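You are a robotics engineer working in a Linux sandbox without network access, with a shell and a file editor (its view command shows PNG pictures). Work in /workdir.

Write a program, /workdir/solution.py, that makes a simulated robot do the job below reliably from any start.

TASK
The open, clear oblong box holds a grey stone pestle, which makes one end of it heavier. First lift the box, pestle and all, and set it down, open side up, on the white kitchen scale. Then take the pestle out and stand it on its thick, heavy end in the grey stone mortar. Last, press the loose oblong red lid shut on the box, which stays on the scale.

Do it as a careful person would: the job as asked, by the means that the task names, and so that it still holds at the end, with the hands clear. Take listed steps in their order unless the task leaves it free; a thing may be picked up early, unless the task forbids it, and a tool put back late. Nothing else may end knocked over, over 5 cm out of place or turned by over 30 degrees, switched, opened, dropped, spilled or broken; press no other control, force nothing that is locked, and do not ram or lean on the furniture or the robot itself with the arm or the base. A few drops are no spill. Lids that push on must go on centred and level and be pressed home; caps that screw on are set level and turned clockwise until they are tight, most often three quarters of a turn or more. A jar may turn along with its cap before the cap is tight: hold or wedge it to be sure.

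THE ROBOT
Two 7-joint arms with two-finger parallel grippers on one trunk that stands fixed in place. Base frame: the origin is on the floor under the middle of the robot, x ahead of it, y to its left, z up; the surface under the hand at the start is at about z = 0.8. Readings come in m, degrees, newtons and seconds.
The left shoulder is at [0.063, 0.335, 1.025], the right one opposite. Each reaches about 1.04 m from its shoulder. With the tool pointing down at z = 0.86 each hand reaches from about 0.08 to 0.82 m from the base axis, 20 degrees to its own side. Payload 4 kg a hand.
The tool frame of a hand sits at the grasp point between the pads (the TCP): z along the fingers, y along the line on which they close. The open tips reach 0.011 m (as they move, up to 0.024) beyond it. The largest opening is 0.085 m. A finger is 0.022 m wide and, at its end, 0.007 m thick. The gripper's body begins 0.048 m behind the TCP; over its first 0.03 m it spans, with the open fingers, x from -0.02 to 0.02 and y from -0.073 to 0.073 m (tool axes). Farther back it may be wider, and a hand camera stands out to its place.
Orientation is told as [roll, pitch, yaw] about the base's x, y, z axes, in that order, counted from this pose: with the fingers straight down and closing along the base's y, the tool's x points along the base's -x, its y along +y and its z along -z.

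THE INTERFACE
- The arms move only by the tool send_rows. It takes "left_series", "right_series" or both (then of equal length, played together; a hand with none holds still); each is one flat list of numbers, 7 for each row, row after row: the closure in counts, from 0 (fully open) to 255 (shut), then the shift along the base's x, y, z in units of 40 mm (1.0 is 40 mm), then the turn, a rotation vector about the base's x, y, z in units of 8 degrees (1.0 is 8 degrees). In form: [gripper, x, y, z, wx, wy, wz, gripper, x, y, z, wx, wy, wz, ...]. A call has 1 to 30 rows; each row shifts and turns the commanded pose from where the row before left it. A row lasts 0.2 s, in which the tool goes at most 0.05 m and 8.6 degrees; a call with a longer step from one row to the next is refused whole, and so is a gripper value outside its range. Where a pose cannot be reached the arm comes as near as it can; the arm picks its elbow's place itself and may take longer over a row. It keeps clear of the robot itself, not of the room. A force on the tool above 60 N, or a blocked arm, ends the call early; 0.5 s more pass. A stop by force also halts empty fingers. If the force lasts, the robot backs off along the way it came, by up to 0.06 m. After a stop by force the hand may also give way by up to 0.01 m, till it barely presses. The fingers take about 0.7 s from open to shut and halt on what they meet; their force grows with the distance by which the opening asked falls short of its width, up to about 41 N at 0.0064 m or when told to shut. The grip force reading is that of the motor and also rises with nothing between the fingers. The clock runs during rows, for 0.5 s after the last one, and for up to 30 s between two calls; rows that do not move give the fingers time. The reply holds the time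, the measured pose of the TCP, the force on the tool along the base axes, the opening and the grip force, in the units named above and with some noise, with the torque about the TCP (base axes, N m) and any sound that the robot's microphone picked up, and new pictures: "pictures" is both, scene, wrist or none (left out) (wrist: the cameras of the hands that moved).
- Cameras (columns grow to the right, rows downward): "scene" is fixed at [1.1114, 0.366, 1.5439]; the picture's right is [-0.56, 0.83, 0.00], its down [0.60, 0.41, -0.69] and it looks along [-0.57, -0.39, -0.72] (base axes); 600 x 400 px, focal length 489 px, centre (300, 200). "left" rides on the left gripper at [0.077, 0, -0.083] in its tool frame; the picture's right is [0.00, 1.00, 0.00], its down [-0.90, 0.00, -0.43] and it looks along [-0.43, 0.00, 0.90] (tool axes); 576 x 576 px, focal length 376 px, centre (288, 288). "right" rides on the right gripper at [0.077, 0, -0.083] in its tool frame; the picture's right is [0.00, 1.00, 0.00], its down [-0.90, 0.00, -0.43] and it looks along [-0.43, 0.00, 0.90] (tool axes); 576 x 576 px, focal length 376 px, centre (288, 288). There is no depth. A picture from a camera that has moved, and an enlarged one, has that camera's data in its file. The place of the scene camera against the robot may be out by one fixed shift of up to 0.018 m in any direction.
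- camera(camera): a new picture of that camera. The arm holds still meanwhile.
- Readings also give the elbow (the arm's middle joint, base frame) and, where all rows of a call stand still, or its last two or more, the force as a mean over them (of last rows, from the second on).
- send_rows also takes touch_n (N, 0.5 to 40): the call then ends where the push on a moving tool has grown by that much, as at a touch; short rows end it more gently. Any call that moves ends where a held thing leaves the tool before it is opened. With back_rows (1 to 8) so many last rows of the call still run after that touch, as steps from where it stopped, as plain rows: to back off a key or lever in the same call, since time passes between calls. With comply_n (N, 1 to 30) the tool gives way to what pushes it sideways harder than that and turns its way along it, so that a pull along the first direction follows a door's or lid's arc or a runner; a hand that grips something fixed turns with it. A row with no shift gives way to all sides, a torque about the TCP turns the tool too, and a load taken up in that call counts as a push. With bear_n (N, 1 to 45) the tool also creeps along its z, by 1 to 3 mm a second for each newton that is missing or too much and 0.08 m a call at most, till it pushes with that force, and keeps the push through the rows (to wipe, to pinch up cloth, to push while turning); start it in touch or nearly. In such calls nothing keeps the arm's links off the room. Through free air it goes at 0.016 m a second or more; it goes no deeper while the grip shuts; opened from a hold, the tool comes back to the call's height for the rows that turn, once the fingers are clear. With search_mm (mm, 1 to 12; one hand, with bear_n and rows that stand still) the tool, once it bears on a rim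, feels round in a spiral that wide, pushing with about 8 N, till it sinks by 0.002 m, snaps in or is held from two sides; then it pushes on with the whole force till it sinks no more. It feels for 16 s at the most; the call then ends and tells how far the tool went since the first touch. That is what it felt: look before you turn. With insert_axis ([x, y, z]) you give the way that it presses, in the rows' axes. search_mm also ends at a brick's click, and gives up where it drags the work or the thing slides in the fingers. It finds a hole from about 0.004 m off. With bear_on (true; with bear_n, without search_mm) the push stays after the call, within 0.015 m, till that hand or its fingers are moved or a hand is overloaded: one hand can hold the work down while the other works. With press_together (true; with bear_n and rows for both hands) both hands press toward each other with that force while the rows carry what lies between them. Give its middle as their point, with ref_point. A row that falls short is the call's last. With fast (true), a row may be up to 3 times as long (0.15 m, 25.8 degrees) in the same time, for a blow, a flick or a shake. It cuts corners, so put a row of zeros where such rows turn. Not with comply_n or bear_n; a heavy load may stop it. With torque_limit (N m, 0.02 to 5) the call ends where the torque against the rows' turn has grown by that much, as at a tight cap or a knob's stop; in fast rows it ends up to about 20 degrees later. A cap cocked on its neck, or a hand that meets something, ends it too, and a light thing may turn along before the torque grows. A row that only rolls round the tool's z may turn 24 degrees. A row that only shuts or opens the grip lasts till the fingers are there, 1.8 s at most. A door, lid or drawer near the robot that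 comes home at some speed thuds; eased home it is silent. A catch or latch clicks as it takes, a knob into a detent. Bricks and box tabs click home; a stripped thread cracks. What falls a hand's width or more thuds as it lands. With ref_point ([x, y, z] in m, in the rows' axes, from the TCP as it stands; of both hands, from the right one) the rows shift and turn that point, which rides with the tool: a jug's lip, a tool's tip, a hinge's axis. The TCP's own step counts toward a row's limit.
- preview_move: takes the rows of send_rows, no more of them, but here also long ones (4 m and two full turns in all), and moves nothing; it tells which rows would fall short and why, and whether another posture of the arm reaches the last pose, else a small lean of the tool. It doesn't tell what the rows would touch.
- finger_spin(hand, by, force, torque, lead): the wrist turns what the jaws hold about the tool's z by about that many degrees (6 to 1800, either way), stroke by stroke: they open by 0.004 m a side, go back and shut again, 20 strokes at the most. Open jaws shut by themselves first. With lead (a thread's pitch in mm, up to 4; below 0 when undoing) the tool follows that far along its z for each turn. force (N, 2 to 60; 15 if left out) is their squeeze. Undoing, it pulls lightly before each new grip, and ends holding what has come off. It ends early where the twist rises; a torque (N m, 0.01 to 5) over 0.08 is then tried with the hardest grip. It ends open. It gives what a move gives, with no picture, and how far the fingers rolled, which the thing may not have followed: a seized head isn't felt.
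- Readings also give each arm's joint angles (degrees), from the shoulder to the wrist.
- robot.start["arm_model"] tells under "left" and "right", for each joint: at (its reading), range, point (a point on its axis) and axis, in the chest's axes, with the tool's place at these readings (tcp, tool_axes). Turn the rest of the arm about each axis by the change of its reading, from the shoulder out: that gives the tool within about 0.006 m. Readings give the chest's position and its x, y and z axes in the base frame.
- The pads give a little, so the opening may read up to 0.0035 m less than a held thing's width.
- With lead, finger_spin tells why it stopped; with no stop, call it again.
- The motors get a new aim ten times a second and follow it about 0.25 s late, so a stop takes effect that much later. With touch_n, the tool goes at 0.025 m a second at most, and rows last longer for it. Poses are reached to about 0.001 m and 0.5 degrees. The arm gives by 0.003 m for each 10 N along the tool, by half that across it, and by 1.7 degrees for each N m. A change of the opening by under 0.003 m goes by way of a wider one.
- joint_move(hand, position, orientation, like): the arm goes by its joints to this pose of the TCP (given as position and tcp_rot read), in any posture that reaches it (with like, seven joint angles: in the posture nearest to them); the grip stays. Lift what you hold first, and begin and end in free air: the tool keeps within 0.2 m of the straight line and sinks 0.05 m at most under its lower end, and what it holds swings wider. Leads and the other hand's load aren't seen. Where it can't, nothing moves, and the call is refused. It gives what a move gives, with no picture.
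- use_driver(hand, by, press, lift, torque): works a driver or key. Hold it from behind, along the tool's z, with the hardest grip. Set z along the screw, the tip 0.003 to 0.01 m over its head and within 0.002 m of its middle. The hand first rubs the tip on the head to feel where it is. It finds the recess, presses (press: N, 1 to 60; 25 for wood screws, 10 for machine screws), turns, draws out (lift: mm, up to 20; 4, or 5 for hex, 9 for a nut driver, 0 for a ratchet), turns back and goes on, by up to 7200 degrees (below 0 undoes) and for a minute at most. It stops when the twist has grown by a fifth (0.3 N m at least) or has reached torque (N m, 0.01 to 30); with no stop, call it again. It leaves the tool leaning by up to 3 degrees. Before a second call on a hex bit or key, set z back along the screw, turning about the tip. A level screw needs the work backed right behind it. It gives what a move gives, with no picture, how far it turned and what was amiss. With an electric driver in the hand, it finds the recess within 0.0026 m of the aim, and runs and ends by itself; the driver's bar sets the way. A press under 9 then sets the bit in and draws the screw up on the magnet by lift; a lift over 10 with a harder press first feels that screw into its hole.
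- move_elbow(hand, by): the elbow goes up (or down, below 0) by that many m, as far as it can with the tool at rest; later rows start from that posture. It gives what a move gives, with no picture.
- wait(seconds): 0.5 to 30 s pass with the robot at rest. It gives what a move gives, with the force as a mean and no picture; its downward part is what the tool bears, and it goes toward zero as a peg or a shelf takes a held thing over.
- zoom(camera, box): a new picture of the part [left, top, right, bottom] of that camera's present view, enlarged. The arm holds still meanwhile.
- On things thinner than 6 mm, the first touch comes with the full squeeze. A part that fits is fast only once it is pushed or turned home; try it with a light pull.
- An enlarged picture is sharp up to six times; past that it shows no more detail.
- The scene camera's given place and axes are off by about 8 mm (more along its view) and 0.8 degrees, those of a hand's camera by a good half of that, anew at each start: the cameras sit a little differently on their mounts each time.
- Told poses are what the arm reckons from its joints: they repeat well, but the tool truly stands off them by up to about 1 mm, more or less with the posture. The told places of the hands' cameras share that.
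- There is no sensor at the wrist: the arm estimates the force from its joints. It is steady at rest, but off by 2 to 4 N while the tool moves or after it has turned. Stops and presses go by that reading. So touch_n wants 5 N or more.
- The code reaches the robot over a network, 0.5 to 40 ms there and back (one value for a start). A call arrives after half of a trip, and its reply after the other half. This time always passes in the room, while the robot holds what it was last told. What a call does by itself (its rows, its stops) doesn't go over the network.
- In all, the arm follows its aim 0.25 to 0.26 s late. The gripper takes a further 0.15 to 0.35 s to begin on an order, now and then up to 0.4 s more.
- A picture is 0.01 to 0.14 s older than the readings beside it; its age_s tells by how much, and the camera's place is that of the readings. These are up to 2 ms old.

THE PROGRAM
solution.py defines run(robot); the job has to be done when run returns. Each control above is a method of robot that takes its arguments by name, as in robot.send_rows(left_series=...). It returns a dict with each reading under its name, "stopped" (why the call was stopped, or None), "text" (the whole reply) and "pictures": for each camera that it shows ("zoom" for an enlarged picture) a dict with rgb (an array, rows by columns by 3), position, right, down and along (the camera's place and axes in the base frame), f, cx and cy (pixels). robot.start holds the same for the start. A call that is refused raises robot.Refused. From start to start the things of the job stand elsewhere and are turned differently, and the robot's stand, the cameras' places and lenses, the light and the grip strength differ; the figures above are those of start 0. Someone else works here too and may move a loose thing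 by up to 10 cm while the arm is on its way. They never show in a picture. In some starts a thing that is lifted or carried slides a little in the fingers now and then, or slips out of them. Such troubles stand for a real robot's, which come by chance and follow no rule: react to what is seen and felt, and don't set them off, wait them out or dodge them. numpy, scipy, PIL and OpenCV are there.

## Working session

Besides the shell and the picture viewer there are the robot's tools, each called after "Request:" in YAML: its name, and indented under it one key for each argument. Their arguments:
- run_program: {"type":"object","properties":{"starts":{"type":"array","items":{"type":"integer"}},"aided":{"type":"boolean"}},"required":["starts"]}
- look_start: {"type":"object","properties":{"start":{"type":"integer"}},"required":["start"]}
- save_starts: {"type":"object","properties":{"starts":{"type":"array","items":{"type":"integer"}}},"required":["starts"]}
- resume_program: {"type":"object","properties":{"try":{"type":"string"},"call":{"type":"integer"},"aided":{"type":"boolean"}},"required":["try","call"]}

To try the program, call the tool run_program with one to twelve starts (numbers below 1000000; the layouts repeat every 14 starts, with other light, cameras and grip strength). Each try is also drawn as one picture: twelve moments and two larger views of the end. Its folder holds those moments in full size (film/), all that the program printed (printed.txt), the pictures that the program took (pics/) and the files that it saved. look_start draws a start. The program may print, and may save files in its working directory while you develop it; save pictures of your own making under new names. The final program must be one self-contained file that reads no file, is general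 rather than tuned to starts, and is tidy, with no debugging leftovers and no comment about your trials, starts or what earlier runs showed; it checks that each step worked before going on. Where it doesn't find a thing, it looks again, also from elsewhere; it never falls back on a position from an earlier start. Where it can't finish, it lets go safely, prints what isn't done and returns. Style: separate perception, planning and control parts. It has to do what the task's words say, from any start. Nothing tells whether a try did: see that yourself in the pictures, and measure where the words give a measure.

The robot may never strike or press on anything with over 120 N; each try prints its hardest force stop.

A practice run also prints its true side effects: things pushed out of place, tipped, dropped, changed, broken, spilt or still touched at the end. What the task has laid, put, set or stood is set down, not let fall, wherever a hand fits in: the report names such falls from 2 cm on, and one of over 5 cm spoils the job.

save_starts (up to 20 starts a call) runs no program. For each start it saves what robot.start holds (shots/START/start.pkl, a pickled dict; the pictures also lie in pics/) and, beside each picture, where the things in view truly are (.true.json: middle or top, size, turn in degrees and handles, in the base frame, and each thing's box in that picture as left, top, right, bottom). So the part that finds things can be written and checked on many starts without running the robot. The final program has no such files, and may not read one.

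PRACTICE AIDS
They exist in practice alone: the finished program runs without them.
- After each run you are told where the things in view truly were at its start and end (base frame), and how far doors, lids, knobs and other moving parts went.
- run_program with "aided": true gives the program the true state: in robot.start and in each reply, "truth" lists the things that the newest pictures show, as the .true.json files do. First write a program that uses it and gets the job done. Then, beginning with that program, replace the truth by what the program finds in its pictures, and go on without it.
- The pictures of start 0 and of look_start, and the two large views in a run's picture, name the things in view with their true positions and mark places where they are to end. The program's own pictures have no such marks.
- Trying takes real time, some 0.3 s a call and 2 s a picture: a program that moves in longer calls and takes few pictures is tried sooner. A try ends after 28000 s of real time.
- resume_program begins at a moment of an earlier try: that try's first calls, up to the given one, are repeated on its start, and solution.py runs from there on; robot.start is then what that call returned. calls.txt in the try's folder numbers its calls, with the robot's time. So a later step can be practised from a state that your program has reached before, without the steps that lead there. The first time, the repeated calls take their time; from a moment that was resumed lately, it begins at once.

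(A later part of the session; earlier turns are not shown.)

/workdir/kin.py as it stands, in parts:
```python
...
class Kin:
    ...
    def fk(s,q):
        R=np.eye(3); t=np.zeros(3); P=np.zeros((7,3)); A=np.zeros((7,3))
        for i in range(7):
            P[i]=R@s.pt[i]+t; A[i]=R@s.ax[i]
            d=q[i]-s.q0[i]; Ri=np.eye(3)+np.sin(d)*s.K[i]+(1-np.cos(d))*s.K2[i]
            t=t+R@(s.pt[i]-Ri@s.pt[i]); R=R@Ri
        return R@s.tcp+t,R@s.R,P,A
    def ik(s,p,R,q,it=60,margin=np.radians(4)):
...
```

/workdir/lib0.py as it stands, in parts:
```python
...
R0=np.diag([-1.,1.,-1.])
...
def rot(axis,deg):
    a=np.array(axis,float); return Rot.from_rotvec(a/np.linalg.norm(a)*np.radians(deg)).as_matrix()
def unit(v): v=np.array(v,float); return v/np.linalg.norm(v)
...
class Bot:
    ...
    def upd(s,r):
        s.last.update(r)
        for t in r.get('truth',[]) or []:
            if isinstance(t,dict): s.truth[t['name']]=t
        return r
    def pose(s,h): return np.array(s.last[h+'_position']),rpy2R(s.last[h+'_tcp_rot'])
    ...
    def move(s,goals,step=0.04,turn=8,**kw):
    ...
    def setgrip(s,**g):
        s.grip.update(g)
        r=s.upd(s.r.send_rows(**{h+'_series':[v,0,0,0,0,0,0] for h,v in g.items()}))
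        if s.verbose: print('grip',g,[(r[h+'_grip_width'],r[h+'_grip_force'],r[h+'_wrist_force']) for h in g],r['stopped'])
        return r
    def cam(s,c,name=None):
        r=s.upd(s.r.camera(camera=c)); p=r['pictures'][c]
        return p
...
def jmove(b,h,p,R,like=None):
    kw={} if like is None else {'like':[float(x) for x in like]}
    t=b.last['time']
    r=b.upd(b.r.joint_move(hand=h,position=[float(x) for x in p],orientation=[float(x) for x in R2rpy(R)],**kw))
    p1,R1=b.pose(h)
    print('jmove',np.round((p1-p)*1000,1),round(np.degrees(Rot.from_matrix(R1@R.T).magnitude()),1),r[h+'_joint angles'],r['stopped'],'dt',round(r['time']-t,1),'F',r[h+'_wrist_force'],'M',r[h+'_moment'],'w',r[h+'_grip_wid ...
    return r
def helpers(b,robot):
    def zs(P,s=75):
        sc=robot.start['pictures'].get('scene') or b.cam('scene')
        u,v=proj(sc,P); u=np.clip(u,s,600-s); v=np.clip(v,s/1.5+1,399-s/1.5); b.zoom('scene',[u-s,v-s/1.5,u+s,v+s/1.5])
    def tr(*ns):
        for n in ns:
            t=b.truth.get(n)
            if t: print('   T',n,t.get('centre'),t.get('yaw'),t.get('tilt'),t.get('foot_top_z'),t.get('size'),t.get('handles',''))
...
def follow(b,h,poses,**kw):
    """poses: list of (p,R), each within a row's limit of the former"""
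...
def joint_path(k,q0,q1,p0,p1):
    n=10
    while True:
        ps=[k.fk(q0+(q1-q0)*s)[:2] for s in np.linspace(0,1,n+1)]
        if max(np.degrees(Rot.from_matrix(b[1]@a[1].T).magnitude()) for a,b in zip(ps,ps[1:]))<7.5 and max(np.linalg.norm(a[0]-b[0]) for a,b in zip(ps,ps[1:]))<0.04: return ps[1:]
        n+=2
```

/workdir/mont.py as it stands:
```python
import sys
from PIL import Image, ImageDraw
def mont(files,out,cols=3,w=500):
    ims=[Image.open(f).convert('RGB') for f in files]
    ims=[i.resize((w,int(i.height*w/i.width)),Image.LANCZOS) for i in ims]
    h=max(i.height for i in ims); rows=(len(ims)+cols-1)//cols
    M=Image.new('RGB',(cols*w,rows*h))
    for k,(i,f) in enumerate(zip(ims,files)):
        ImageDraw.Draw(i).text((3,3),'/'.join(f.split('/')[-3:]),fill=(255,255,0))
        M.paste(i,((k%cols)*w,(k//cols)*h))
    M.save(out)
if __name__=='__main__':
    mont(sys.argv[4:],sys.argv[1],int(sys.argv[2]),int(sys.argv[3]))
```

Request:
run_program:
  starts: [11,53,67]
  aided: true

```text
start 11: the program ran to its end; ended at 110 s after 36 calls; force stops 0; side effects: pestle is still touched; picture: runs/013_start11/film.png
truly, at the start (base frame, m): food box middle [0.398, 0.616, 0.83], turned -94.0 degrees; kitchen scale pan top [0.458, 0.38, 0.818], turned -90.0 degrees; pestle middle [0.399, 0.615, 0.843], turned -85.0 degrees; tongs middle [0.426, 0.165, 0.815], turned 2.0 degrees; kitchen scale middle [0.44, 0.38, 0.809], turned -90.0 degrees; kitchen scale tare button middle [0.354, 0.325, 0.819], slid to -0.0 (shut 0.0, open 0.002); lid middle [0.57, 0.6, 0.818], turned -90.0 degrees; bean tub lid middle [0.72, 0.385, 0.897], turned -90.0 degrees; soup spoon middle [0.615, 0.24, 0.809], turned -86.0 degrees; bean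 tub middle [0.72, 0.385, 0.85], turned -90.0 degrees
truly, at the end (base frame, m): food box middle [0.397, 0.616, 0.83], turned -94.0 degrees; kitchen scale pan top [0.458, 0.38, 0.818], turned -90.0 degrees; pestle middle [0.401, 0.603, 0.935], turned -85.0 degrees; lid middle [0.577, 0.588, 0.818], turned -89.0 degrees; kitchen scale middle [0.44, 0.38, 0.809], turned -90.0 degrees; glass paste bowl middle [0.521, 0.834, 0.832], turned -90.0 degrees; bean paste lump middle [0.522, 0.862, 0.811]; kitchen scale tare button middle [0.354, 0.325, 0.819], slid to -0.0 (shut 0.0, open 0.002); tongs middle [0.426, 0.165, 0.815], turned 2.0 degrees; bean tub lid middle [0.72, 0.385, 0.897], turned -90.0 degrees; bean tub middle [0.72, 0.385, 0.85], turned -90.0 degrees; soup spoon middle [0.615, 0.24, 0.809], turned -86.0 degrees; oval platter middle [0.39, 1.032, 0.818], turned -106.0 degrees; untied leaf parcel middle [0.464, 1.026, 0.81]; dough lump middle [0.325, 1.032, 0.81]
truly, parts that move: kitchen scale tare button slides from 0 (shut) to 2 (open) mm: -0 at the start, -0 to -0 on the way, -0 at the end
26.3
lid ([0.0, 43.0, 29.0], 1, 0.0121)
lid waited ([0.0, 43.0, 29.0], 1, 0.0121)
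lid gentle ([-0.0, 43.0, 29.0], 1, 0.0121) 
lid gentle ([-1.0, 43.0, 29.0], 1, 0.0121) 
lid gentle ([-1.0, 43.0, 29.0], 1, 0.0121) 
lid gentle ([-0.0, 43.0, 31.0], 2, 0.0121) 
lid gentle ([3.0, 48.0, 47.0], 0, 0.0) stopped in row 6 (le
pestle ([-3.0, 0.0, 9.0], 20, 0.0279)
pestle ([-6.0, -0.0, 11.0], 19, 0.0275) 
pestle ([-5.0, 1.0, 10.0], 19, 0.0275) 
pestle ([-5.0, -0.0, 11.0], 19, 0.0275) 
pestle ([-6.0, -0.0, 10.0], 19, 0.0275) 
pestle ([-9.0, 1.0, 12.0], 19, 0.0268)

start 53: the program ran to its end; ended at 115 s after 36 calls; force stops 0; side effects: pestle is still touched; picture: runs/013_start53/film.png
truly, at the start (base frame, m): food box middle [0.398, 0.616, 0.83], turned -94.0 degrees; kitchen scale pan top [0.458, 0.38, 0.818], turned -90.0 degrees; pestle middle [0.399, 0.615, 0.843], turned -85.0 degrees; tongs middle [0.426, 0.165, 0.815], turned 2.0 degrees; kitchen scale tare button middle [0.354, 0.325, 0.819], slid to -0.0 (shut 0.0, open 0.002); kitchen scale middle [0.44, 0.38, 0.809], turned -90.0 degrees; lid middle [0.57, 0.6, 0.818], turned -90.0 degrees; soup spoon middle [0.615, 0.24, 0.809], turned -86.0 degrees; leaf shred middle [0.347, 0.785, 0.801]
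truly, at the end (base frame, m): food box middle [0.397, 0.616, 0.83], turned -94.0 degrees; kitchen scale pan top [0.458, 0.38, 0.818], turned -90.0 degrees; pestle middle [0.399, 0.615, 0.935], turned -85.0 degrees; lid middle [0.566, 0.601, 0.818], turned -91.0 degrees; kitchen scale middle [0.44, 0.38, 0.809], turned -90.0 degrees; glass paste bowl middle [0.521, 0.835, 0.832], turned -90.0 degrees; bean paste lump middle [0.522, 0.862, 0.811]; kitchen scale tare button middle [0.354, 0.325, 0.819], slid to -0.0 (shut 0.0, open 0.002); tongs middle [0.426, 0.165, 0.815], turned 2.0 degrees; untied leaf parcel middle [0.463, 0.983, 0.811]; bean tub lid middle [0.72, 0.385, 0.897], turned -90.0 degrees; bean tub middle [0.72, 0.385, 0.85], turned -90.0 degrees; soup spoon middle [0.615, 0.24, 0.809], turned -86.0 degrees; oval platter middle [0.389, 1.033, 0.818], turned -106.0 degrees; untied leaf parcel middle [0.464, 1.026, 0.81]; dough lump middle [0.325, 1.032, 0.81]
truly, parts that move: kitchen scale tare button slides from 0 (shut) to 2 (open) mm: -0 at the start, -0 to -0 on the way, -0 at the end
35.8
lid ([-0.0, 43.0, 28.0], 0, 0.0119)
lid waited ([1.0, 43.0, 28.0], 0, 0.0119)
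lid gentle ([-0.0, 44.0, 29.0], 0, 0.0119) 
lid gentle ([-0.0, 43.0, 28.0], 0, 0.0119) 
lid gentle ([1.0, 43.0, 28.0], 0, 0.0119) 
lid gentle ([0.0, 43.0, 29.0], 0, 0.0119) 
lid gentle ([-0.0, 43.0, 28.0], 0, 0.0119) 
pestle ([2.0, 0.0, 7.0], 18, 0.029)
pestle ([2.0, -0.0, 7.0], 18, 0.029) 
pestle ([3.0, -0.0, 7.0], 18, 0.029) 
pestle ([3.0, -0.0, 7.0], 18, 0.029) 
pestle ([3.0, 0.0, 7.0], 18, 0.029) 
pestle ([3.0, 1.0, 7.0], 18, 0.029)

start 67: the program ran to its end; ended at 115 s after 36 calls; force stops 0; side effects: pestle is still touched; picture: runs/013_start67/film.png
truly, at the start (base frame, m): food box middle [0.398, 0.616, 0.83], turned -94.0 degrees; kitchen scale pan top [0.458, 0.38, 0.818], turned -90.0 degrees; pestle middle [0.399, 0.615, 0.843], turned -85.0 degrees; tongs middle [0.426, 0.165, 0.815], turned 2.0 degrees; kitchen scale middle [0.44, 0.38, 0.809], turned -90.0 degrees; kitchen scale tare button middle [0.354, 0.325, 0.819], slid to -0.0 (shut 0.0, open 0.002); lid middle [0.57, 0.6, 0.818], turned -90.0 degrees; bean tub lid middle [0.72, 0.385, 0.897], turned -90.0 degrees; soup spoon middle [0.615, 0.24, 0.809], turned -86.0 degrees; bean tub middle [0.72, 0.385, 0.85], turned -90.0 degrees
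truly, at the end (base frame, m): food box middle [0.397, 0.616, 0.83], turned -94.0 degrees; kitchen scale pan top [0.458, 0.38, 0.818], turned -90.0 degrees; pestle middle [0.4, 0.615, 0.936], turned -85.0 degrees; lid middle [0.572, 0.599, 0.818], turned -90.0 degrees; kitchen scale middle [0.44, 0.38, 0.809], turned -90.0 degrees; tongs middle [0.426, 0.165, 0.815], turned 2.0 degrees; glass paste bowl middle [0.521, 0.834, 0.832], turned -90.0 degrees; bean paste lump middle [0.522, 0.862, 0.811]; kitchen scale tare button middle [0.354, 0.325, 0.819], slid to -0.0 (shut 0.0, open 0.002); soup spoon middle [0.615, 0.24, 0.809], turned -86.0 degrees; untied leaf parcel middle [0.463, 0.983, 0.811]; bean tub lid middle [0.72, 0.385, 0.897], turned -90.0 degrees; bean tub middle [0.72, 0.385, 0.85], turned -90.0 degrees; oval platter middle [0.39, 1.032, 0.818], turned -106.0 degrees; untied leaf parcel middle [0.464, 1.026, 0.81]; dough lump middle [0.325, 1.032, 0.81]
truly, parts that move: kitchen scale tare button slides from 0 (shut) to 2 (open) mm: -0 at the start, -0 to -0 on the way, -0 at the end
33.4
lid ([-1.0, 43.0, 47.0], 0, 0.0)
lid waited ([-1.0, 43.0, 47.0], 0, 0.0)
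lid gentle ([-1.0, 43.0, 47.0], 0, 0.0) 
lid gentle ([-1.0, 42.0, 47.0], 0, 0.0) 
lid gentle ([-1.0, 43.0, 47.0], 0, 0.0) 
lid gentle ([-1.0, 42.0, 47.0], 0, 0.0) 
lid gentle ([-1.0, 43.0, 47.0], 0, 0.0) 
pestle ([3.0, -0.0, 6.0], 18, 0.0291)
pestle ([3.0, -0.0, 6.0], 18, 0.0291) 
pestle ([2.0, 0.0, 7.0], 18, 0.0291) 
pestle ([3.0, 0.0, 7.0], 18, 0.0291) 
pestle ([2.0, 1.0, 7.0], 18, 0.0291) 
pestle ([3.0, 0.0, 6.0], 18, 0.0291)
```

```bash
cd /workdir
cat > body.py <<'EOF'
def run(robot):
    b=Bot(robot); zs,tr=helpers(b,robot); b.verbose=False
    k=Kin(robot.start,'left')
    c=np.array([0.398,0.616,0]); yaw=-94
    R=rot(Z,yaw)@R0; d=rot(Z,yaw)@[1,0,0]; n=rot(Z,yaw)@[0,1,0]
    g=c+0.012*d-0.041*n
    b.setgrip(left=180)
    b.move({'left':(g+Z*0.93,R)}); b.move({'left':(g+Z*0.852,R)},step=0.01,touch_n=8)
    b.setgrip(left=255); b.move({'left':(g+Z*0.90,R)},step=0.01)
    b.cam('left'); tr('food box','pestle')
    yaw=-90; R=rot(Z,yaw)@R0; d=rot(Z,yaw)@[1,0,0]; n=rot(Z,yaw)@[0,1,0]
    c=np.array([0.462,0.38,0]); g=c+0.012*d-0.041*n
    b.move({'left':(g+Z*0.90,R)},step=0.03); b.move({'left':(g+Z*0.872,R)},step=0.005)
    b.setgrip(left=180); b.move({'left':(g+Z*0.97,R)},step=0.02)
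    b.cam('left'); tr('food box','pestle')
    c=np.array(b.truth['pestle']['centre']); yaw=b.truth['pestle']['yaw']; d=rot(Z,yaw)@[1,0,0]
    a=np.cos(np.radians(18))*d+np.sin(np.radians(18))*Z; t=35
    R=rot(Z,yaw)@rot([0,1,0],-t)@R0; g=c-0.005*a-0.004*R[:,2]
    b.setgrip(left=143)
    b.move({'left':(g-0.1*R[:,2]+0.03*Z,R)}); b.move({'left':(g-0.05*R[:,2],R)})
    b.verbose=True; b.move({'left':(g,R)},step=0.01,touch_n=6); b.verbose=False
    b.setgrip(left=255); b.move({'left':(g+0.03*Z,R)},step=0.005); b.move({'left':(g+0.26*Z,R)},step=0.03)
    b.cam('left'); tr('food box','pestle')
    p,Rt=b.pose('left'); rel=Rt.T@(np.array(b.truth['pestle']['centre'])-p)
    Rf=rot(Z,15)@rot([0,1,0],-(108-t))@R0@rot(Z,180); m=np.array([0.838,0.596,0.8995])-Rf@rel
    q0=np.radians(b.last['left_joint angles'])
    q1,e=k.ik(m+Z*0.20-[0.1,0.03,0],Rf,np.radians([-10,40,30,95,-130,30,-50]))
    follow(b,'left',joint_path(k,q0,q1,None,None))
    b.move({'left':(m+Z*0.1,Rf)}); b.move({'left':(m+Z*0.02,Rf)},step=0.02); b.move({'left':(m-Z*0.01,Rf)},step=0.003,touch_n=6)
    b.setgrip(left=100); p,_=b.pose('left'); b.move({'left':(p-0.1*Rf[:,2],Rf)},step=0.02)
    b.cam('left'); tr('pestle')
    b.grip['left']=170; R=rot(Z,-90)@R0
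    p,Rc=b.pose('left'); b.move({'left':(p+[-0.03,0,0.1],Rc)})
    q0=np.radians(b.last['left_joint angles'])
    q1,e=k.ik(np.array([0.526,0.60,1.05]),R,np.radians([-21,40,16,80,-11,60,-51]))
    follow(b,'left',joint_path(k,q0,q1,None,None))
    b.move({'left':(np.array([0.529,0.60,0.86]),R)}); b.move({'left':(np.array([0.529,0.60,0.8473]),R)},step=0.005)
    b.setgrip(left=255); b.move({'left':(np.array([0.529,0.60,0.95]),R)},step=0.02)
    b.move({'left':(np.array([0.42,0.38,0.95]),R)},step=0.02)
    b.cam('left'); tr('lid','food box'); print(b.pose('left')[0],b.last['left_tcp_rot'])
EOF
cat lib0.py kin.py body.py > solution.py
```

```text
(no output)
```

Request:
run_program:
  starts: [53]
  aided: true

```text
start 53: the program ran to its end; ended at 64 s after 35 calls; force stops 0; side effects: food box/cap is still touched; picture: runs/014_start53/film.png
truly, at the start (base frame, m): food box middle [0.398, 0.616, 0.83], turned -94.0 degrees; kitchen scale pan top [0.458, 0.38, 0.818], turned -90.0 degrees; pestle middle [0.399, 0.615, 0.843], turned -85.0 degrees; tongs middle [0.426, 0.165, 0.815], turned 2.0 degrees; kitchen scale tare button middle [0.354, 0.325, 0.819], slid to -0.0 (shut 0.0, open 0.002); kitchen scale middle [0.44, 0.38, 0.809], turned -90.0 degrees; lid middle [0.57, 0.6, 0.818], turned -90.0 degrees; soup spoon middle [0.615, 0.24, 0.809], turned -86.0 degrees; leaf shred middle [0.347, 0.785, 0.801]
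truly, at the end (base frame, m): food box middle [0.464, 0.379, 0.848], turned -89.0 degrees; kitchen scale pan top [0.458, 0.38, 0.818], turned -90.0 degrees; pestle middle [0.834, 0.596, 0.899], turned 13.0 degrees; lid middle [0.464, 0.38, 0.921], turned -90.0 degrees; kitchen scale middle [0.44, 0.38, 0.809], turned -90.0 degrees; kitchen scale tare button middle [0.354, 0.325, 0.819], slid to -0.0 (shut 0.0, open 0.002); tongs middle [0.426, 0.165, 0.815], turned 2.0 degrees; soup spoon middle [0.615, 0.24, 0.809], turned -86.0 degrees; bean tub lid middle [0.72, 0.385, 0.897], turned -90.0 degrees; bean tub middle [0.72, 0.385, 0.85], turned -90.0 degrees; steel mixing bowl middle [0.78, 0.2, 0.845], turned -90.0 degrees
truly, parts that move: kitchen scale tare button slides from 0 (shut) to 2 (open) mm: -0 at the start, -0 to -0 on the way, -0 at the end
   T food box [0.393, 0.617, 0.87] -94.0 8 [0.833, 0.906] [0.162, 0.09, 0.061] 
   T pestle [0.396, 0.616, 0.882] -82.0 20 [0.839, 0.926] [0.151, 0.039, 0.039] [[0.392, 0.643, 0.87]]
   T food box [0.463, 0.38, 0.848] -89.0 0 [0.818, 0.879] [0.162, 0.09, 0.061] 
   T pestle [0.465, 0.379, 0.861] -80.0 18 [0.819, 0.904] [0.151, 0.039, 0.039] [[0.46, 0.406, 0.848]]
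stopped row 5 (left hand): the force on the tool changed by as much
move left [0.4639 0.388  0.8675] err [0.1 2.1 4.8] 0.4 F [1.1, 1.4, -1.6] M [-0.36, 0.17, 0.34] w 0.0367
   T food box [0.464, 0.379, 0.848] -89.0 0 [0.818, 0.879] [0.162, 0.09, 0.061] 
   T pestle [0.466, 0.375, 1.117] -80.0 19 [1.074, 1.161] [0.151, 0.039, 0.039] [[0.462, 0.402, 1.104]]
follow 30 [-0.2  0.3 -1. ] 0.4 [-4.0, 26.1, 25.2, 107.2, -150.4, 29.4, 146.6] None dt 7.0 F [0.6, -6.1, -4.8] M [0.41, -0.14, 0.66] w 0.028
   T pestle [0.834, 0.596, 0.899] 13.0 93 [0.823, 0.975] [0.151, 0.039, 0.039] [[0.837, 0.597, 0.929]]
follow 30 [-0.5  0.3 -0.1] 0.4 [-8.0, 35.5, 42.5, 66.5, -31.3, 87.8, -32.0] None dt 6.7 F [3.6, 5.1, 0.3] M [-0.73, 0.49, 0.04] w 0.028
follow 2 [ 0.9  0.  -0.3] 0.1 [-7.4, 36.9, 47.4, 62.3, -26.2, 90.8, -41.8] None dt 1.0 F [1.7, 4.6, -0.4] M [-0.97, 0.34, 0.3] w 0.028
   T lid [0.463, 0.38, 0.921] -90.0 0 [0.912, 0.93] [0.17, 0.098, 0.017] 
   T food box [0.464, 0.379, 0.848] -89.0 0 [0.818, 0.879] [0.162, 0.09, 0.061] 
[0.42   0.3806 0.95  ] [0.0, 0.0, -90.0]
```

```bash
cd /workdir; cat > body.py <<'EOF'
def run(robot):
    b=Bot(robot); zs,tr=helpers(b,robot); b.verbose=False
    b.grip['left']=255
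    def odd(r): return [l[:90] for l in r['text'].split('\n') if not l.startswith(('left','right','chest','stopped','time'))]
    def st(tag,r=None):
        b.cam('left'); L=b.truth['lid']; B=b.truth['food box']
        print(tag,'z',b.last['left_position'][2],'F',b.last['left_wrist_force'],'w',b.last['left_grip_width'],'lid',L['centre'],L['yaw'],L['tilt'],L['foot_top_z'],'box',B['centre'],B['yaw'],B['tilt'],odd(r) if r else '')
    st('start')
    R=rot(Z,-89)@R0; n=rot(Z,-89)@[0,1,0]; d=rot(Z,-89)@[1,0,0]
    c=np.array([0.464,0.379,0]); g=c-0.043*n
    b.move({'left':(g+0.93*Z,R)},step=0.01); st('above')
    r=b.move({'left':(g+0.895*Z,R)},step=0.002,touch_n=5); st('touch',r); zs(c+0.87*Z,50)
    b.setgrip(left=185); b.move({'left':(g+0.94*Z,R)},step=0.02); st('released'); zs(c+0.87*Z,50)
    b.setgrip(left=255)
    b.move({'left':(c+0.94*Z,R)},step=0.02)
    for f in (6,12,20,30,40):
        r=b.move({'left':(c+0.88*Z,R)},step=0.002,touch_n=f); st('press %d'%f,r)
        p,_=b.pose('left'); b.move({'left':(c+(p[2]+0.015)*Z,R)})
    b.move({'left':(c+0.97*Z,R)},step=0.02); st('end'); zs(c+0.87*Z,50)
EOF
cat lib0.py kin.py body.py > solution.py
```

```text
(no output)
```

Request:
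resume_program:
  try: "014_start53"
  call: 35
  aided: true

```text
start 53: the program ran to its end; ended at 96 s after 33 calls; force stops 0; side effects: none; picture: runs/015_start53/film.png
truly, at the start (base frame, m): food box middle [0.398, 0.616, 0.83], turned -94.0 degrees; kitchen scale pan top [0.458, 0.38, 0.818], turned -90.0 degrees; pestle middle [0.399, 0.615, 0.843], turned -85.0 degrees; tongs middle [0.426, 0.165, 0.815], turned 2.0 degrees; kitchen scale tare button middle [0.354, 0.325, 0.819], slid to -0.0 (shut 0.0, open 0.002); kitchen scale middle [0.44, 0.38, 0.809], turned -90.0 degrees; lid middle [0.57, 0.6, 0.818], turned -90.0 degrees; soup spoon middle [0.615, 0.24, 0.809], turned -86.0 degrees; leaf shred middle [0.347, 0.785, 0.801]
truly, at the end (base frame, m): food box middle [0.465, 0.379, 0.848], turned -89.0 degrees; kitchen scale pan top [0.458, 0.38, 0.818], turned -90.0 degrees; pestle middle [0.834, 0.596, 0.899], turned 13.0 degrees; lid middle [0.465, 0.379, 0.879], turned -89.0 degrees; kitchen scale middle [0.44, 0.38, 0.809], turned -90.0 degrees; kitchen scale tare button middle [0.354, 0.325, 0.819], slid to -0.0 (shut 0.0, open 0.002); bean tub lid middle [0.72, 0.385, 0.897], turned -90.0 degrees; tongs middle [0.426, 0.165, 0.815], turned 2.0 degrees; soup spoon middle [0.615, 0.24, 0.809], turned -86.0 degrees; bean tub middle [0.72, 0.385, 0.85], turned -90.0 degrees; steel mixing bowl middle [0.78, 0.2, 0.845], turned -90.0 degrees; starch tub lid middle [0.87, 0.4, 0.897], turned -90.0 degrees; starch tub middle [0.87, 0.4, 0.85], turned -90.0 degrees; mortar middle [0.838, 0.596, 0.845], turned 176.0 degrees
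truly, parts that move: kitchen scale tare button slides from 0 (shut) to 2 (open) mm: -0 at the start, -0 to -0 on the way, -0 at the end
start z 0.95 F [0.9, 7.2, 1.2] w 0.0119 lid [0.464, 0.38, 0.921] -90.0 0 [0.912, 0.93] box [0.464, 0.379, 0.848] -89.0 0 
above z 0.9301 F [0.4, 5.2, 1.8] w 0.0119 lid [0.464, 0.379, 0.901] -89.0 0 [0.892, 0.91] box [0.464, 0.379, 0.848] -89.0 0 
touch z 0.9162 F [0.4, 0.3, -0.4] w 0.0119 lid [0.465, 0.379, 0.887] -89.0 0 [0.878, 0.895] box [0.464, 0.379, 0.848] -89.0 0 []
released z 0.9404 F [0.7, 0.6, -1.0] w 0.0241 lid [0.464, 0.379, 0.879] -89.0 0 [0.87, 0.887] box [0.464, 0.379, 0.848] -89.0 0 
press 6 z 0.9066 F [-0.8, 2.1, 1.2] w 0.0 lid [0.464, 0.379, 0.879] -89.0 0 [0.87, 0.887] box [0.464, 0.379, 0.848] -89.0 0 []
press 12 z 0.9066 F [0.5, 0.4, 2.1] w 0.0 lid [0.464, 0.379, 0.879] -89.0 0 [0.87, 0.887] box [0.464, 0.379, 0.848] -89.0 0 []
press 20 z 0.9064 F [-1.3, 0.7, 2.5] w 0.0 lid [0.464, 0.379, 0.879] -89.0 0 [0.87, 0.887] box [0.464, 0.379, 0.848] -89.0 0 []
press 30 z 0.9063 F [-1.0, -0.5, 5.2] w 0.0 lid [0.464, 0.379, 0.879] -89.0 0 [0.87, 0.887] box [0.464, 0.379, 0.848] -89.0 0 []
press 40 z 0.9063 F [-2.9, -0.6, 6.1] w 0.0 lid [0.465, 0.379, 0.879] -89.0 0 [0.87, 0.887] box [0.465, 0.379, 0.848] -89.0 0 []
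end z 0.9702 F [0.5, -1.2, 0.1] w 0.0 lid [0.465, 0.379, 0.879] -89.0 0 [0.87, 0.887] box [0.465, 0.379, 0.848] -89.0 0
```

```bash
cd /workdir; tail -2 runs/015_start53/calls.txt; python3 mont.py tmp/a.png 3 500 $(ls runs/015_start53/pics/*zoom.png | tail -3); cat > body.py <<'EOF'
def run(robot):
    b=Bot(robot); zs,tr=helpers(b,robot); b.verbose=False
    b.grip['left']=255
    def odd(r): return [l[:160] for l in r['text'].split('\n') if not l.startswith(('left_','right_','left j','chest','stopped','time'))]
    def st(tag,r=None):
        b.cam('left'); L=b.truth['lid']; B=b.truth['food box']
        print(tag,'z',b.last['left_position'][2],'F',b.last['left_wrist_force'],'w',b.last['left_grip_width'],'lid',L['centre'],L['yaw'],L['tilt'],L['foot_top_z'],'box',B['centre'],B['yaw'],B['tilt'],odd(r) if r else '')
    R=rot(Z,-89)@R0; n=rot(Z,-89)@[0,1,0]; d=rot(Z,-89)@[1,0,0]
    c=np.array([0.465,0.379,0]); g=c-0.042*n
    def pull():
        b.setgrip(left=185); b.move({'left':(g+0.93*Z,R)}); b.move({'left':(g+0.9075*Z,R)},step=0.005); b.setgrip(left=255)
        r=b.move({'left':(g+0.9175*Z,R)},step=0.002); st('pull',r)
        r=b.move({'left':(g+0.9075*Z,R)},step=0.002); b.setgrip(left=185); b.move({'left':(g+0.93*Z,R)}); b.setgrip(left=255)
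    pull()
    for s in (0,0.055,-0.055):
        q=c+s*d
        b.move({'left':(q+0.93*Z,R)}); b.move({'left':(q+0.908*Z,R)},step=0.01)
        r=b.upd(robot.send_rows(left_series=[255,0,0,0,0,0,0]*10,bear_n=45)); st('bear %g'%s,r)
        b.move({'left':(q+0.93*Z,R)})
    pull()
    b.move({'left':(c+0.97*Z,R)},step=0.02); st('end'); zs(c+0.87*Z,50)
EOF
cat lib0.py kin.py body.py > solution.py
```

```text
67 96.2 s camera
68 96.3 s zoom
```

View /workdir/tmp/a.png

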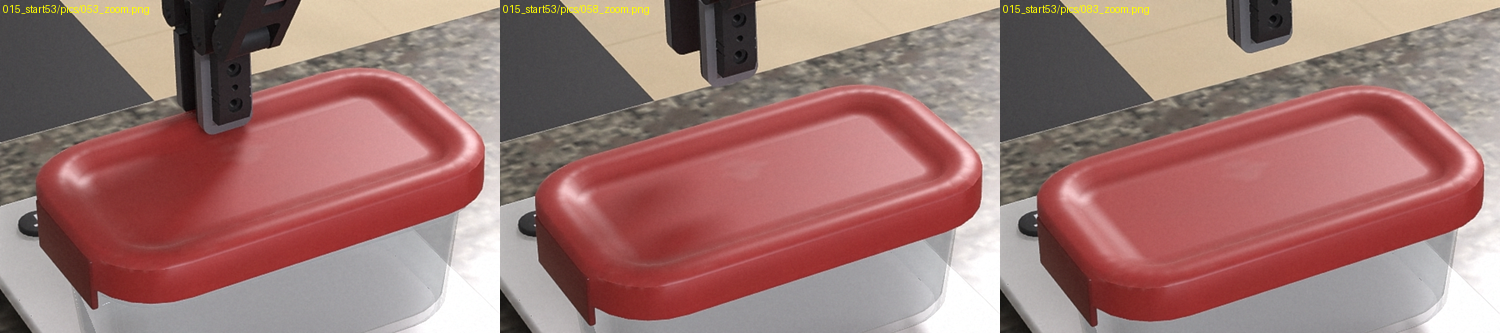

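Request:
resume_program:
  try: "015_start53"
  call: 68
  aided: true

```text
start 53: the program ran to its end; ended at 137 s after 39 calls; force stops 0; side effects: none; picture: runs/016_start53/film.png
truly, at the start (base frame, m): food box middle [0.398, 0.616, 0.83], turned -94.0 degrees; kitchen scale pan top [0.458, 0.38, 0.818], turned -90.0 degrees; pestle middle [0.399, 0.615, 0.843], turned -85.0 degrees; tongs middle [0.426, 0.165, 0.815], turned 2.0 degrees; kitchen scale tare button middle [0.354, 0.325, 0.819], slid to -0.0 (shut 0.0, open 0.002); kitchen scale middle [0.44, 0.38, 0.809], turned -90.0 degrees; lid middle [0.57, 0.6, 0.818], turned -90.0 degrees; soup spoon middle [0.615, 0.24, 0.809], turned -86.0 degrees; leaf shred middle [0.347, 0.785, 0.801]
truly, at the end (base frame, m): food box middle [0.466, 0.381, 0.848], turned -89.0 degrees; pestle middle [0.834, 0.596, 0.899], turned 13.0 degrees; lid middle [0.466, 0.381, 0.879], turned -90.0 degrees; kitchen scale middle [0.44, 0.38, 0.809], turned -90.0 degrees; kitchen scale tare button middle [0.354, 0.325, 0.819], slid to -0.0 (shut 0.0, open 0.002); bean tub lid middle [0.72, 0.385, 0.897], turned -90.0 degrees; tongs middle [0.426, 0.165, 0.815], turned 2.0 degrees; soup spoon middle [0.615, 0.24, 0.809], turned -86.0 degrees; bean tub middle [0.72, 0.385, 0.85], turned -90.0 degrees; steel mixing bowl middle [0.78, 0.2, 0.845], turned -90.0 degrees; starch tub lid middle [0.87, 0.4, 0.897], turned -90.0 degrees; starch tub middle [0.87, 0.4, 0.85], turned -90.0 degrees; mortar middle [0.838, 0.596, 0.845], turned 176.0 degrees
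truly, parts that move: kitchen scale tare button slides from 0 (shut) to 2 (open) mm: -0 at the start, -0 to -0 on the way, -0 at the end
pull z 0.9172 F [-0.9, 0.3, -3.4] w 0.0119 lid [0.466, 0.379, 0.888] -89.0 0 [0.88, 0.897] box [0.466, 0.38, 0.858] -89.0 0 []
bear 0 z 0.9055 F [-8.1, 0.3, 44.4] w 0.0 lid [0.468, 0.38, 0.878] -89.0 0 [0.87, 0.887] box [0.468, 0.381, 0.848] -89.0 0 []
bear 0.055 z 0.9052 F [-7.2, -1.9, 44.3] w 0.0 lid [0.469, 0.38, 0.878] -89.0 0 [0.87, 0.887] box [0.469, 0.381, 0.848] -89.0 0 []
bear -0.055 z 0.9056 F [-8.5, -3.1, 40.0] w 0.0 lid [0.47, 0.381, 0.878] -89.0 0 [0.87, 0.887] box [0.47, 0.381, 0.848] -89.0 0 []
pull z 0.9169 F [0.9, 0.7, -1.5] w 0.0119 lid [0.466, 0.381, 0.888] -89.0 0 [0.88, 0.897] box [0.467, 0.381, 0.858] -89.0 0 []
end z 0.969 F [0.5, 1.0, -1.2] w 0.0 lid [0.466, 0.381, 0.879] -90.0 0 [0.87, 0.887] box [0.466, 0.381, 0.848] -89.0 0
```

```bash
cd /workdir
cat > body.py <<'EOF'
def run(robot):
    b=Bot(robot); zs,tr=helpers(b,robot); b.verbose=False
    b.grip['left']=255
    def odd(r): return [l[:160] for l in r['text'].split('\n') if not l.startswith(('left_','right_','left j','chest','stopped','time'))]
    def st(tag,r=None,show=True):
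        b.cam('left'); L=b.truth['lid']; B=b.truth['food box']
        if show: print(tag,'z',b.last['left_position'][2],'Fz',b.last['left_wrist_force'][2],'w',b.last['left_grip_width'],'lid',L['centre'],L['yaw'],L['tilt'],'box',B['centre'],B['yaw'],B['tilt'],odd(r) if r else '')
        return np.array(L['centre'])*[1,1,0],L['yaw'],np.array(B['centre'])*[1,1,0],B['yaw']
    def pick():
        l,ly,c,yaw=st('',show=False)
        R=rot(Z,ly)@R0; n=rot(Z,ly)@[0,1,0]; g=l-0.042*n; z=b.truth['lid']['centre'][2]+0.0283
        b.setgrip(left=185); b.move({'left':(g+0.94*Z,R)}); b.move({'left':(g+z*Z,R)},step=0.005); b.setgrip(left=255)
        r=b.move({'left':(g+0.94*Z,R)},step=0.004); st('   pulled',r)
        return b.truth['food box']['centre'][2]<0.852 and b.last['left_grip_width']>0.005
    for dn,dd,dy,f in [(0,0,0,0),(2,0,0,0),(0,2,0,0),(0,0,2,0),(-3,0,0,0),(0,-3,0,0),(0,0,0,6),(0,0,0,12),(0,0,0,18),(0,0,0,25),(0,0,0,32)]:
        l,ly,c,yaw=st('',show=False)
        p,Rt=b.pose('left')
        n=rot(Z,yaw)@[0,1,0]; d=rot(Z,yaw)@[1,0,0]
        T=rot(Z,yaw+dy-ly); R=T@Rt; g=c+(dn*n+dd*d)/1000+T@(p*[1,1,0]-l)
        b.move({'left':(g+0.932*Z,R)},step=0.01); st('%s above'%((dn,dd,dy,f),))
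        r=b.move({'left':(g+0.9075*Z,R)},step=0.004); st('   down',r)
        b.setgrip(left=185); b.move({'left':(g+0.94*Z,R)},step=0.02); st('   released')
        if f:
            b.setgrip(left=255); b.move({'left':(c+0.94*Z,R)}); b.move({'left':(c+0.908*Z,R)},step=0.01)
            r=b.upd(robot.send_rows(left_series=[255,0,0,0,0,0,0]*8,bear_n=f)); st('   bear',r)
            b.move({'left':(c+0.94*Z,R)})
        if not pick(): break
EOF
cat lib0.py kin.py body.py > solution.py
```

```text
(no output)
```

Request:
resume_program:
  try: "014_start53"
  call: 35
  aided: true

```text
start 53: the program ran to its end; ended at 100 s after 45 calls; force stops 0; side effects: none; picture: runs/017_start53/film.png
truly, at the start (base frame, m): food box middle [0.398, 0.616, 0.83], turned -94.0 degrees; kitchen scale pan top [0.458, 0.38, 0.818], turned -90.0 degrees; pestle middle [0.399, 0.615, 0.843], turned -85.0 degrees; tongs middle [0.426, 0.165, 0.815], turned 2.0 degrees; kitchen scale tare button middle [0.354, 0.325, 0.819], slid to -0.0 (shut 0.0, open 0.002); kitchen scale middle [0.44, 0.38, 0.809], turned -90.0 degrees; lid middle [0.57, 0.6, 0.818], turned -90.0 degrees; soup spoon middle [0.615, 0.24, 0.809], turned -86.0 degrees; leaf shred middle [0.347, 0.785, 0.801]
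truly, at the end (base frame, m): food box middle [0.47, 0.379, 0.848], turned -89.0 degrees; kitchen scale pan top [0.458, 0.38, 0.818], turned -90.0 degrees; pestle middle [0.834, 0.596, 0.899], turned 13.0 degrees; lid middle [0.467, 0.377, 0.885], turned -89.0 degrees; kitchen scale middle [0.44, 0.38, 0.809], turned -90.0 degrees; kitchen scale tare button middle [0.354, 0.325, 0.819], slid to -0.0 (shut 0.0, open 0.002); tongs middle [0.426, 0.165, 0.815], turned 2.0 degrees; soup spoon middle [0.615, 0.24, 0.809], turned -86.0 degrees; bean tub lid middle [0.72, 0.385, 0.897], turned -90.0 degrees; bean tub middle [0.72, 0.385, 0.85], turned -90.0 degrees; steel mixing bowl middle [0.78, 0.2, 0.845], turned -90.0 degrees; starch tub lid middle [0.87, 0.4, 0.897], turned -90.0 degrees
truly, parts that move: kitchen scale tare button slides from 0 (shut) to 2 (open) mm: -0 at the start, -0 to -0 on the way, -0 at the end
(0, 0, 0, 0) above z 0.9318 Fz 0.6 w 0.0119 lid [0.463, 0.38, 0.903] -89.0 0 box [0.464, 0.379, 0.848] -89.0 0 
   down z 0.9078 Fz 2.2 w 0.0119 lid [0.464, 0.379, 0.879] -89.0 0 box [0.464, 0.379, 0.848] -89.0 0 []
   released z 0.9397 Fz 1.3 w 0.0241 lid [0.464, 0.379, 0.879] -89.0 0 box [0.464, 0.379, 0.848] -89.0 0 
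   pulled z 0.9401 Fz 0.7 w 0.0119 lid [0.466, 0.379, 0.911] -89.0 0 box [0.466, 0.378, 0.848] -89.0 0 []
(2, 0, 0, 0) above z 0.9317 Fz 1.5 w 0.0119 lid [0.468, 0.377, 0.902] -89.0 0 box [0.466, 0.378, 0.848] -89.0 0 
   down z 0.916 Fz 21.5 w 0.0119 lid [0.468, 0.379, 0.887] -89.0 0 box [0.466, 0.378, 0.848] -89.0 0 []
   released z 0.9315 Fz 1.2 w 0.0241 lid [0.471, 0.379, 0.884] -89.0 9 box [0.466, 0.378, 0.848] -89.0 0 
   pulled z 0.9367 Fz 1.0 w 0.0119 lid [0.472, 0.379, 0.907] -89.0 4 box [0.466, 0.379, 0.848] -89.0 0 []
(0, 2, 0, 0) above z 0.9323 Fz 1.9 w 0.0119 lid [0.465, 0.377, 0.902] -89.0 4 box [0.466, 0.379, 0.848] -89.0 0 
   down z 0.9105 Fz 9.5 w 0.0119 lid [0.468, 0.377, 0.885] -89.0 4 box [0.47, 0.379, 0.848] -89.0 0 []
   released z 0.9376 Fz 0.8 w 0.0227 lid [0.467, 0.377, 0.885] -89.0 7 box [0.47, 0.379, 0.848] -89.0 0 
   pulled z 0.9404 Fz 1.5 w 0.0 lid [0.467, 0.377, 0.885] -89.0 7 box [0.47, 0.379, 0.848] -89.0 0 []
```

```bash
cd /workdir
cat > body.py <<'EOF'
def best(k,p,R,q0):
    rng=np.random.default_rng(0); out=[]
    for i in range(60):
        q,e=k.ik(p,R,rng.uniform(k.lim[:,0],k.lim[:,1])*0.8)
        if e<1e-3 and q[1]>0:
            m=np.degrees(np.minimum(q-k.lim[:,0],k.lim[:,1]-q).min()); out.append((min(m,25)+100*k.fk(q)[2][3][2]-2*np.abs(q-q0).sum(),q))
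    return max(out,key=lambda x:x[0])[1]
def hops(b,k,h,q1):
    q0=np.radians(b.last[h+'_joint angles']); n=int(np.ceil(np.degrees(np.abs(q1-q0).max())/70))
    for s in np.arange(1,n+1)/n:
        q=q0+(q1-q0)*s; p,R=k.fk(q)[:2]; jmove(b,h,p,R,np.degrees(q))
    print(np.degrees(q1).round())
def run(robot):
    b=Bot(robot); zs,tr=helpers(b,robot); b.verbose=False
    K={h:Kin(robot.start,h) for h in ('left','right')}
    c=np.array([0.757,0.092,0]); u=unit([1,1,0])
    b.setgrip(left=255,right=255)
    RL=rot(u,25)@rot(Z,-135)@R0; RR=rot(Z,45)@R0
    print(RL[:,2])
    tip=lambda R: -0.018*R[:,2]
    pl=c+0.098*u+0.812*Z+tip(RL); pr=c-0.098*u+0.812*Z+tip(RR)
    for h,p,R,s in (('left',pl,RL,1),('right',pr,RR,-1)):
        q=best(K[h],p+0.015*s*u+0.12*Z,R,np.radians(b.last[h+'_joint angles'])); hops(b,K[h],h,q)
    r=robot.preview_move(left_series=[255,0,0,-3,0,0,0]); print(r)
    b.verbose=True
    b.move({'left':(pl+0.015*u,RL),'right':(pr-0.015*u,RR)},step=0.02)
    b.move({'left':(pl+0.002*u,RL),'right':(pr-0.002*u,RR)},step=0.005)
    def st(tag,r):
        b.cam('right'); L=b.truth['lid']; a,_=b.pose('left'); d,_=b.pose('right')
        print(tag,np.round((np.array(L['centre'])-(a+d)/2)*1000,1),L['yaw'],L['tilt'],'gap',round((a-d)@u*1000,1),r['left_wrist_force'],r['right_wrist_force'],r['time'],r['stopped'])
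    def both(rows,**kw):
        a,_=b.pose('left'); d,_=b.pose('right')
        return b.upd(robot.send_rows(left_series=rows,right_series=rows,press_together=True,bear_n=12,ref_point=[float(x) for x in (a-d)/2],**kw))
    r=both([255,0,0,0,0,0,0]*6); st('pressed',r); zs(c+0.85*Z)
    r=both([255,0,0,0.25,0,0,0]*4); st('lifted',r)
    for i in range(4):
        rows=[]
        for k in range(7):
            for v in ([-0.7,0,0],[0.7,0,0],[0,-0.5,0.5],[0,0.5,-0.5]): rows+=[255]+v+[0,0,0]
        r=both(rows); st('shake',r)
    zs(c+0.85*Z); b.cam('left')
EOF
cat lib0.py kin.py body.py > solution.py
```

```text
(no output)
```

Request:
run_program:
  starts: [0]
  aided: true

```text
start 0: the program crashed; ended at 2 s after 1 calls; force stops 0; side effects: none; picture: runs/018_start0/film.png
truly, at the start (base frame, m): food box middle [0.647, 0.225, 0.83], turned -139.0 degrees; kitchen scale pan top [0.522, 0.016, 0.818], turned -135.0 degrees; pestle middle [0.646, 0.224, 0.843], turned -130.0 degrees; mortar top [0.965, -0.069, 0.824], turned 120.0 degrees; tongs middle [0.347, -0.114, 0.815], turned -43.0 degrees; kitchen scale middle [0.509, 0.028, 0.809], turned -135.0 degrees; kitchen scale tare button middle [0.409, 0.05, 0.819], slid to -0.0 (shut 0.0, open 0.002); soup spoon middle [0.534, -0.194, 0.809], turned -131.0 degrees; bean tub lid middle [0.711, -0.166, 0.897], turned -135.0 degrees; leaf shred middle [0.724, 0.39, 0.801]; leaf shred middle [0.73, 0.381, 0.801]; bean tub middle [0.711, -0.166, 0.85], turned -135.0 degrees; steel mixing bowl middle [0.622, -0.339, 0.845], turned -135.0 degrees; lid middle [0.757, 0.092, 0.818], turned -135.0 degrees; glass paste bowl middle [0.888, 0.293, 0.832], turned -135.0 degrees; starch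 tub lid middle [0.827, -0.261, 0.897], turned -135.0 degrees
truly, at the end (base frame, m): food box middle [0.647, 0.225, 0.83], turned -139.0 degrees; kitchen scale pan top [0.522, 0.016, 0.818], turned -135.0 degrees; pestle middle [0.646, 0.224, 0.843], turned -130.0 degrees; mortar top [0.965, -0.069, 0.824], turned 120.0 degrees; tongs middle [0.347, -0.114, 0.815], turned -43.0 degrees; kitchen scale middle [0.509, 0.028, 0.809], turned -135.0 degrees; kitchen scale tare button middle [0.409, 0.05, 0.819], slid to -0.0 (shut 0.0, open 0.002); soup spoon middle [0.534, -0.194, 0.809], turned -131.0 degrees; bean tub lid middle [0.711, -0.166, 0.897], turned -135.0 degrees; leaf shred middle [0.724, 0.39, 0.801]; leaf shred middle [0.73, 0.381, 0.801]; bean tub middle [0.711, -0.166, 0.85], turned -135.0 degrees; steel mixing bowl middle [0.622, -0.339, 0.845], turned -135.0 degrees; lid middle [0.757, 0.092, 0.818], turned -135.0 degrees; glass paste bowl middle [0.888, 0.293, 0.832], turned -135.0 degrees; starch tub lid middle [0.827, -0.261, 0.897], turned -135.0 degrees
truly, parts that move: kitchen scale tare button slides from 0 (shut) to 2 (open) mm: -0 at the start, -0 to -0 on the way, -0 at the end
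[-0.29883624  0.29883624 -0.90630779]
Traceback (most recent call last):
  File "solution.py", line 144, in run
    q=best(K[h],p+0.015*s*u+0.12*Z,R,np.radians(b.last[h+'_joint angles'])); hops(b,K[h],h,q)
  File "solution.py", line 128, in best
    return max(out,key=lambda x:x[0])[1]
           ~~~^^^^^^^^^^^^^^^^^^^^^^^
ValueError: max() iterable argument is empty
```

```bash
cd /workdir; sed -i 's/RL=rot(u,25)@rot(Z,-135)@R0; RR=rot(Z,45)@R0/RL=rot(u,-30)@rot(Z,-135)@R0; RR=rot(u,-15)@rot(Z,45)@R0/' body.py; cat lib0.py kin.py body.py > solution.py; python3 -c "
from solution import *
s=pickle.load(open('shots/0/start.pkl','rb'))
K={h:Kin(s,h) for h in ('left','right')}
c=np.array([0.757,0.092,0]); u=unit([1,1,0])
RL=rot(u,-30)@rot(Z,-135)@R0; RR=rot(u,-15)@rot(Z,45)@R0
tip=lambda R: -0.018*R[:,2]
pl=c+0.098*u+0.812*Z+tip(RL); pr=c-0.098*u+0.812*Z+tip(RR)
for h,p,R,sg in (('left',pl,RL,1),('right',pr,RR,-1)):
    q=best(K[h],p+0.015*sg*u+0.12*Z,R,np.radians(s[h+'_joint angles'])); print(np.degrees(q).round(), np.degrees(K[h].ik(p,R,q)[0]).round())
"
```

```text
[  6.  56.   9.  41. -31.  62. -38.] [  7.  61.   5.  54. -34.  46. -30.]
[  31.   65.  -33.   21. -135.  -96.    5.] [  29.   71.  -32.   30. -134.  -83.   -2.]
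```

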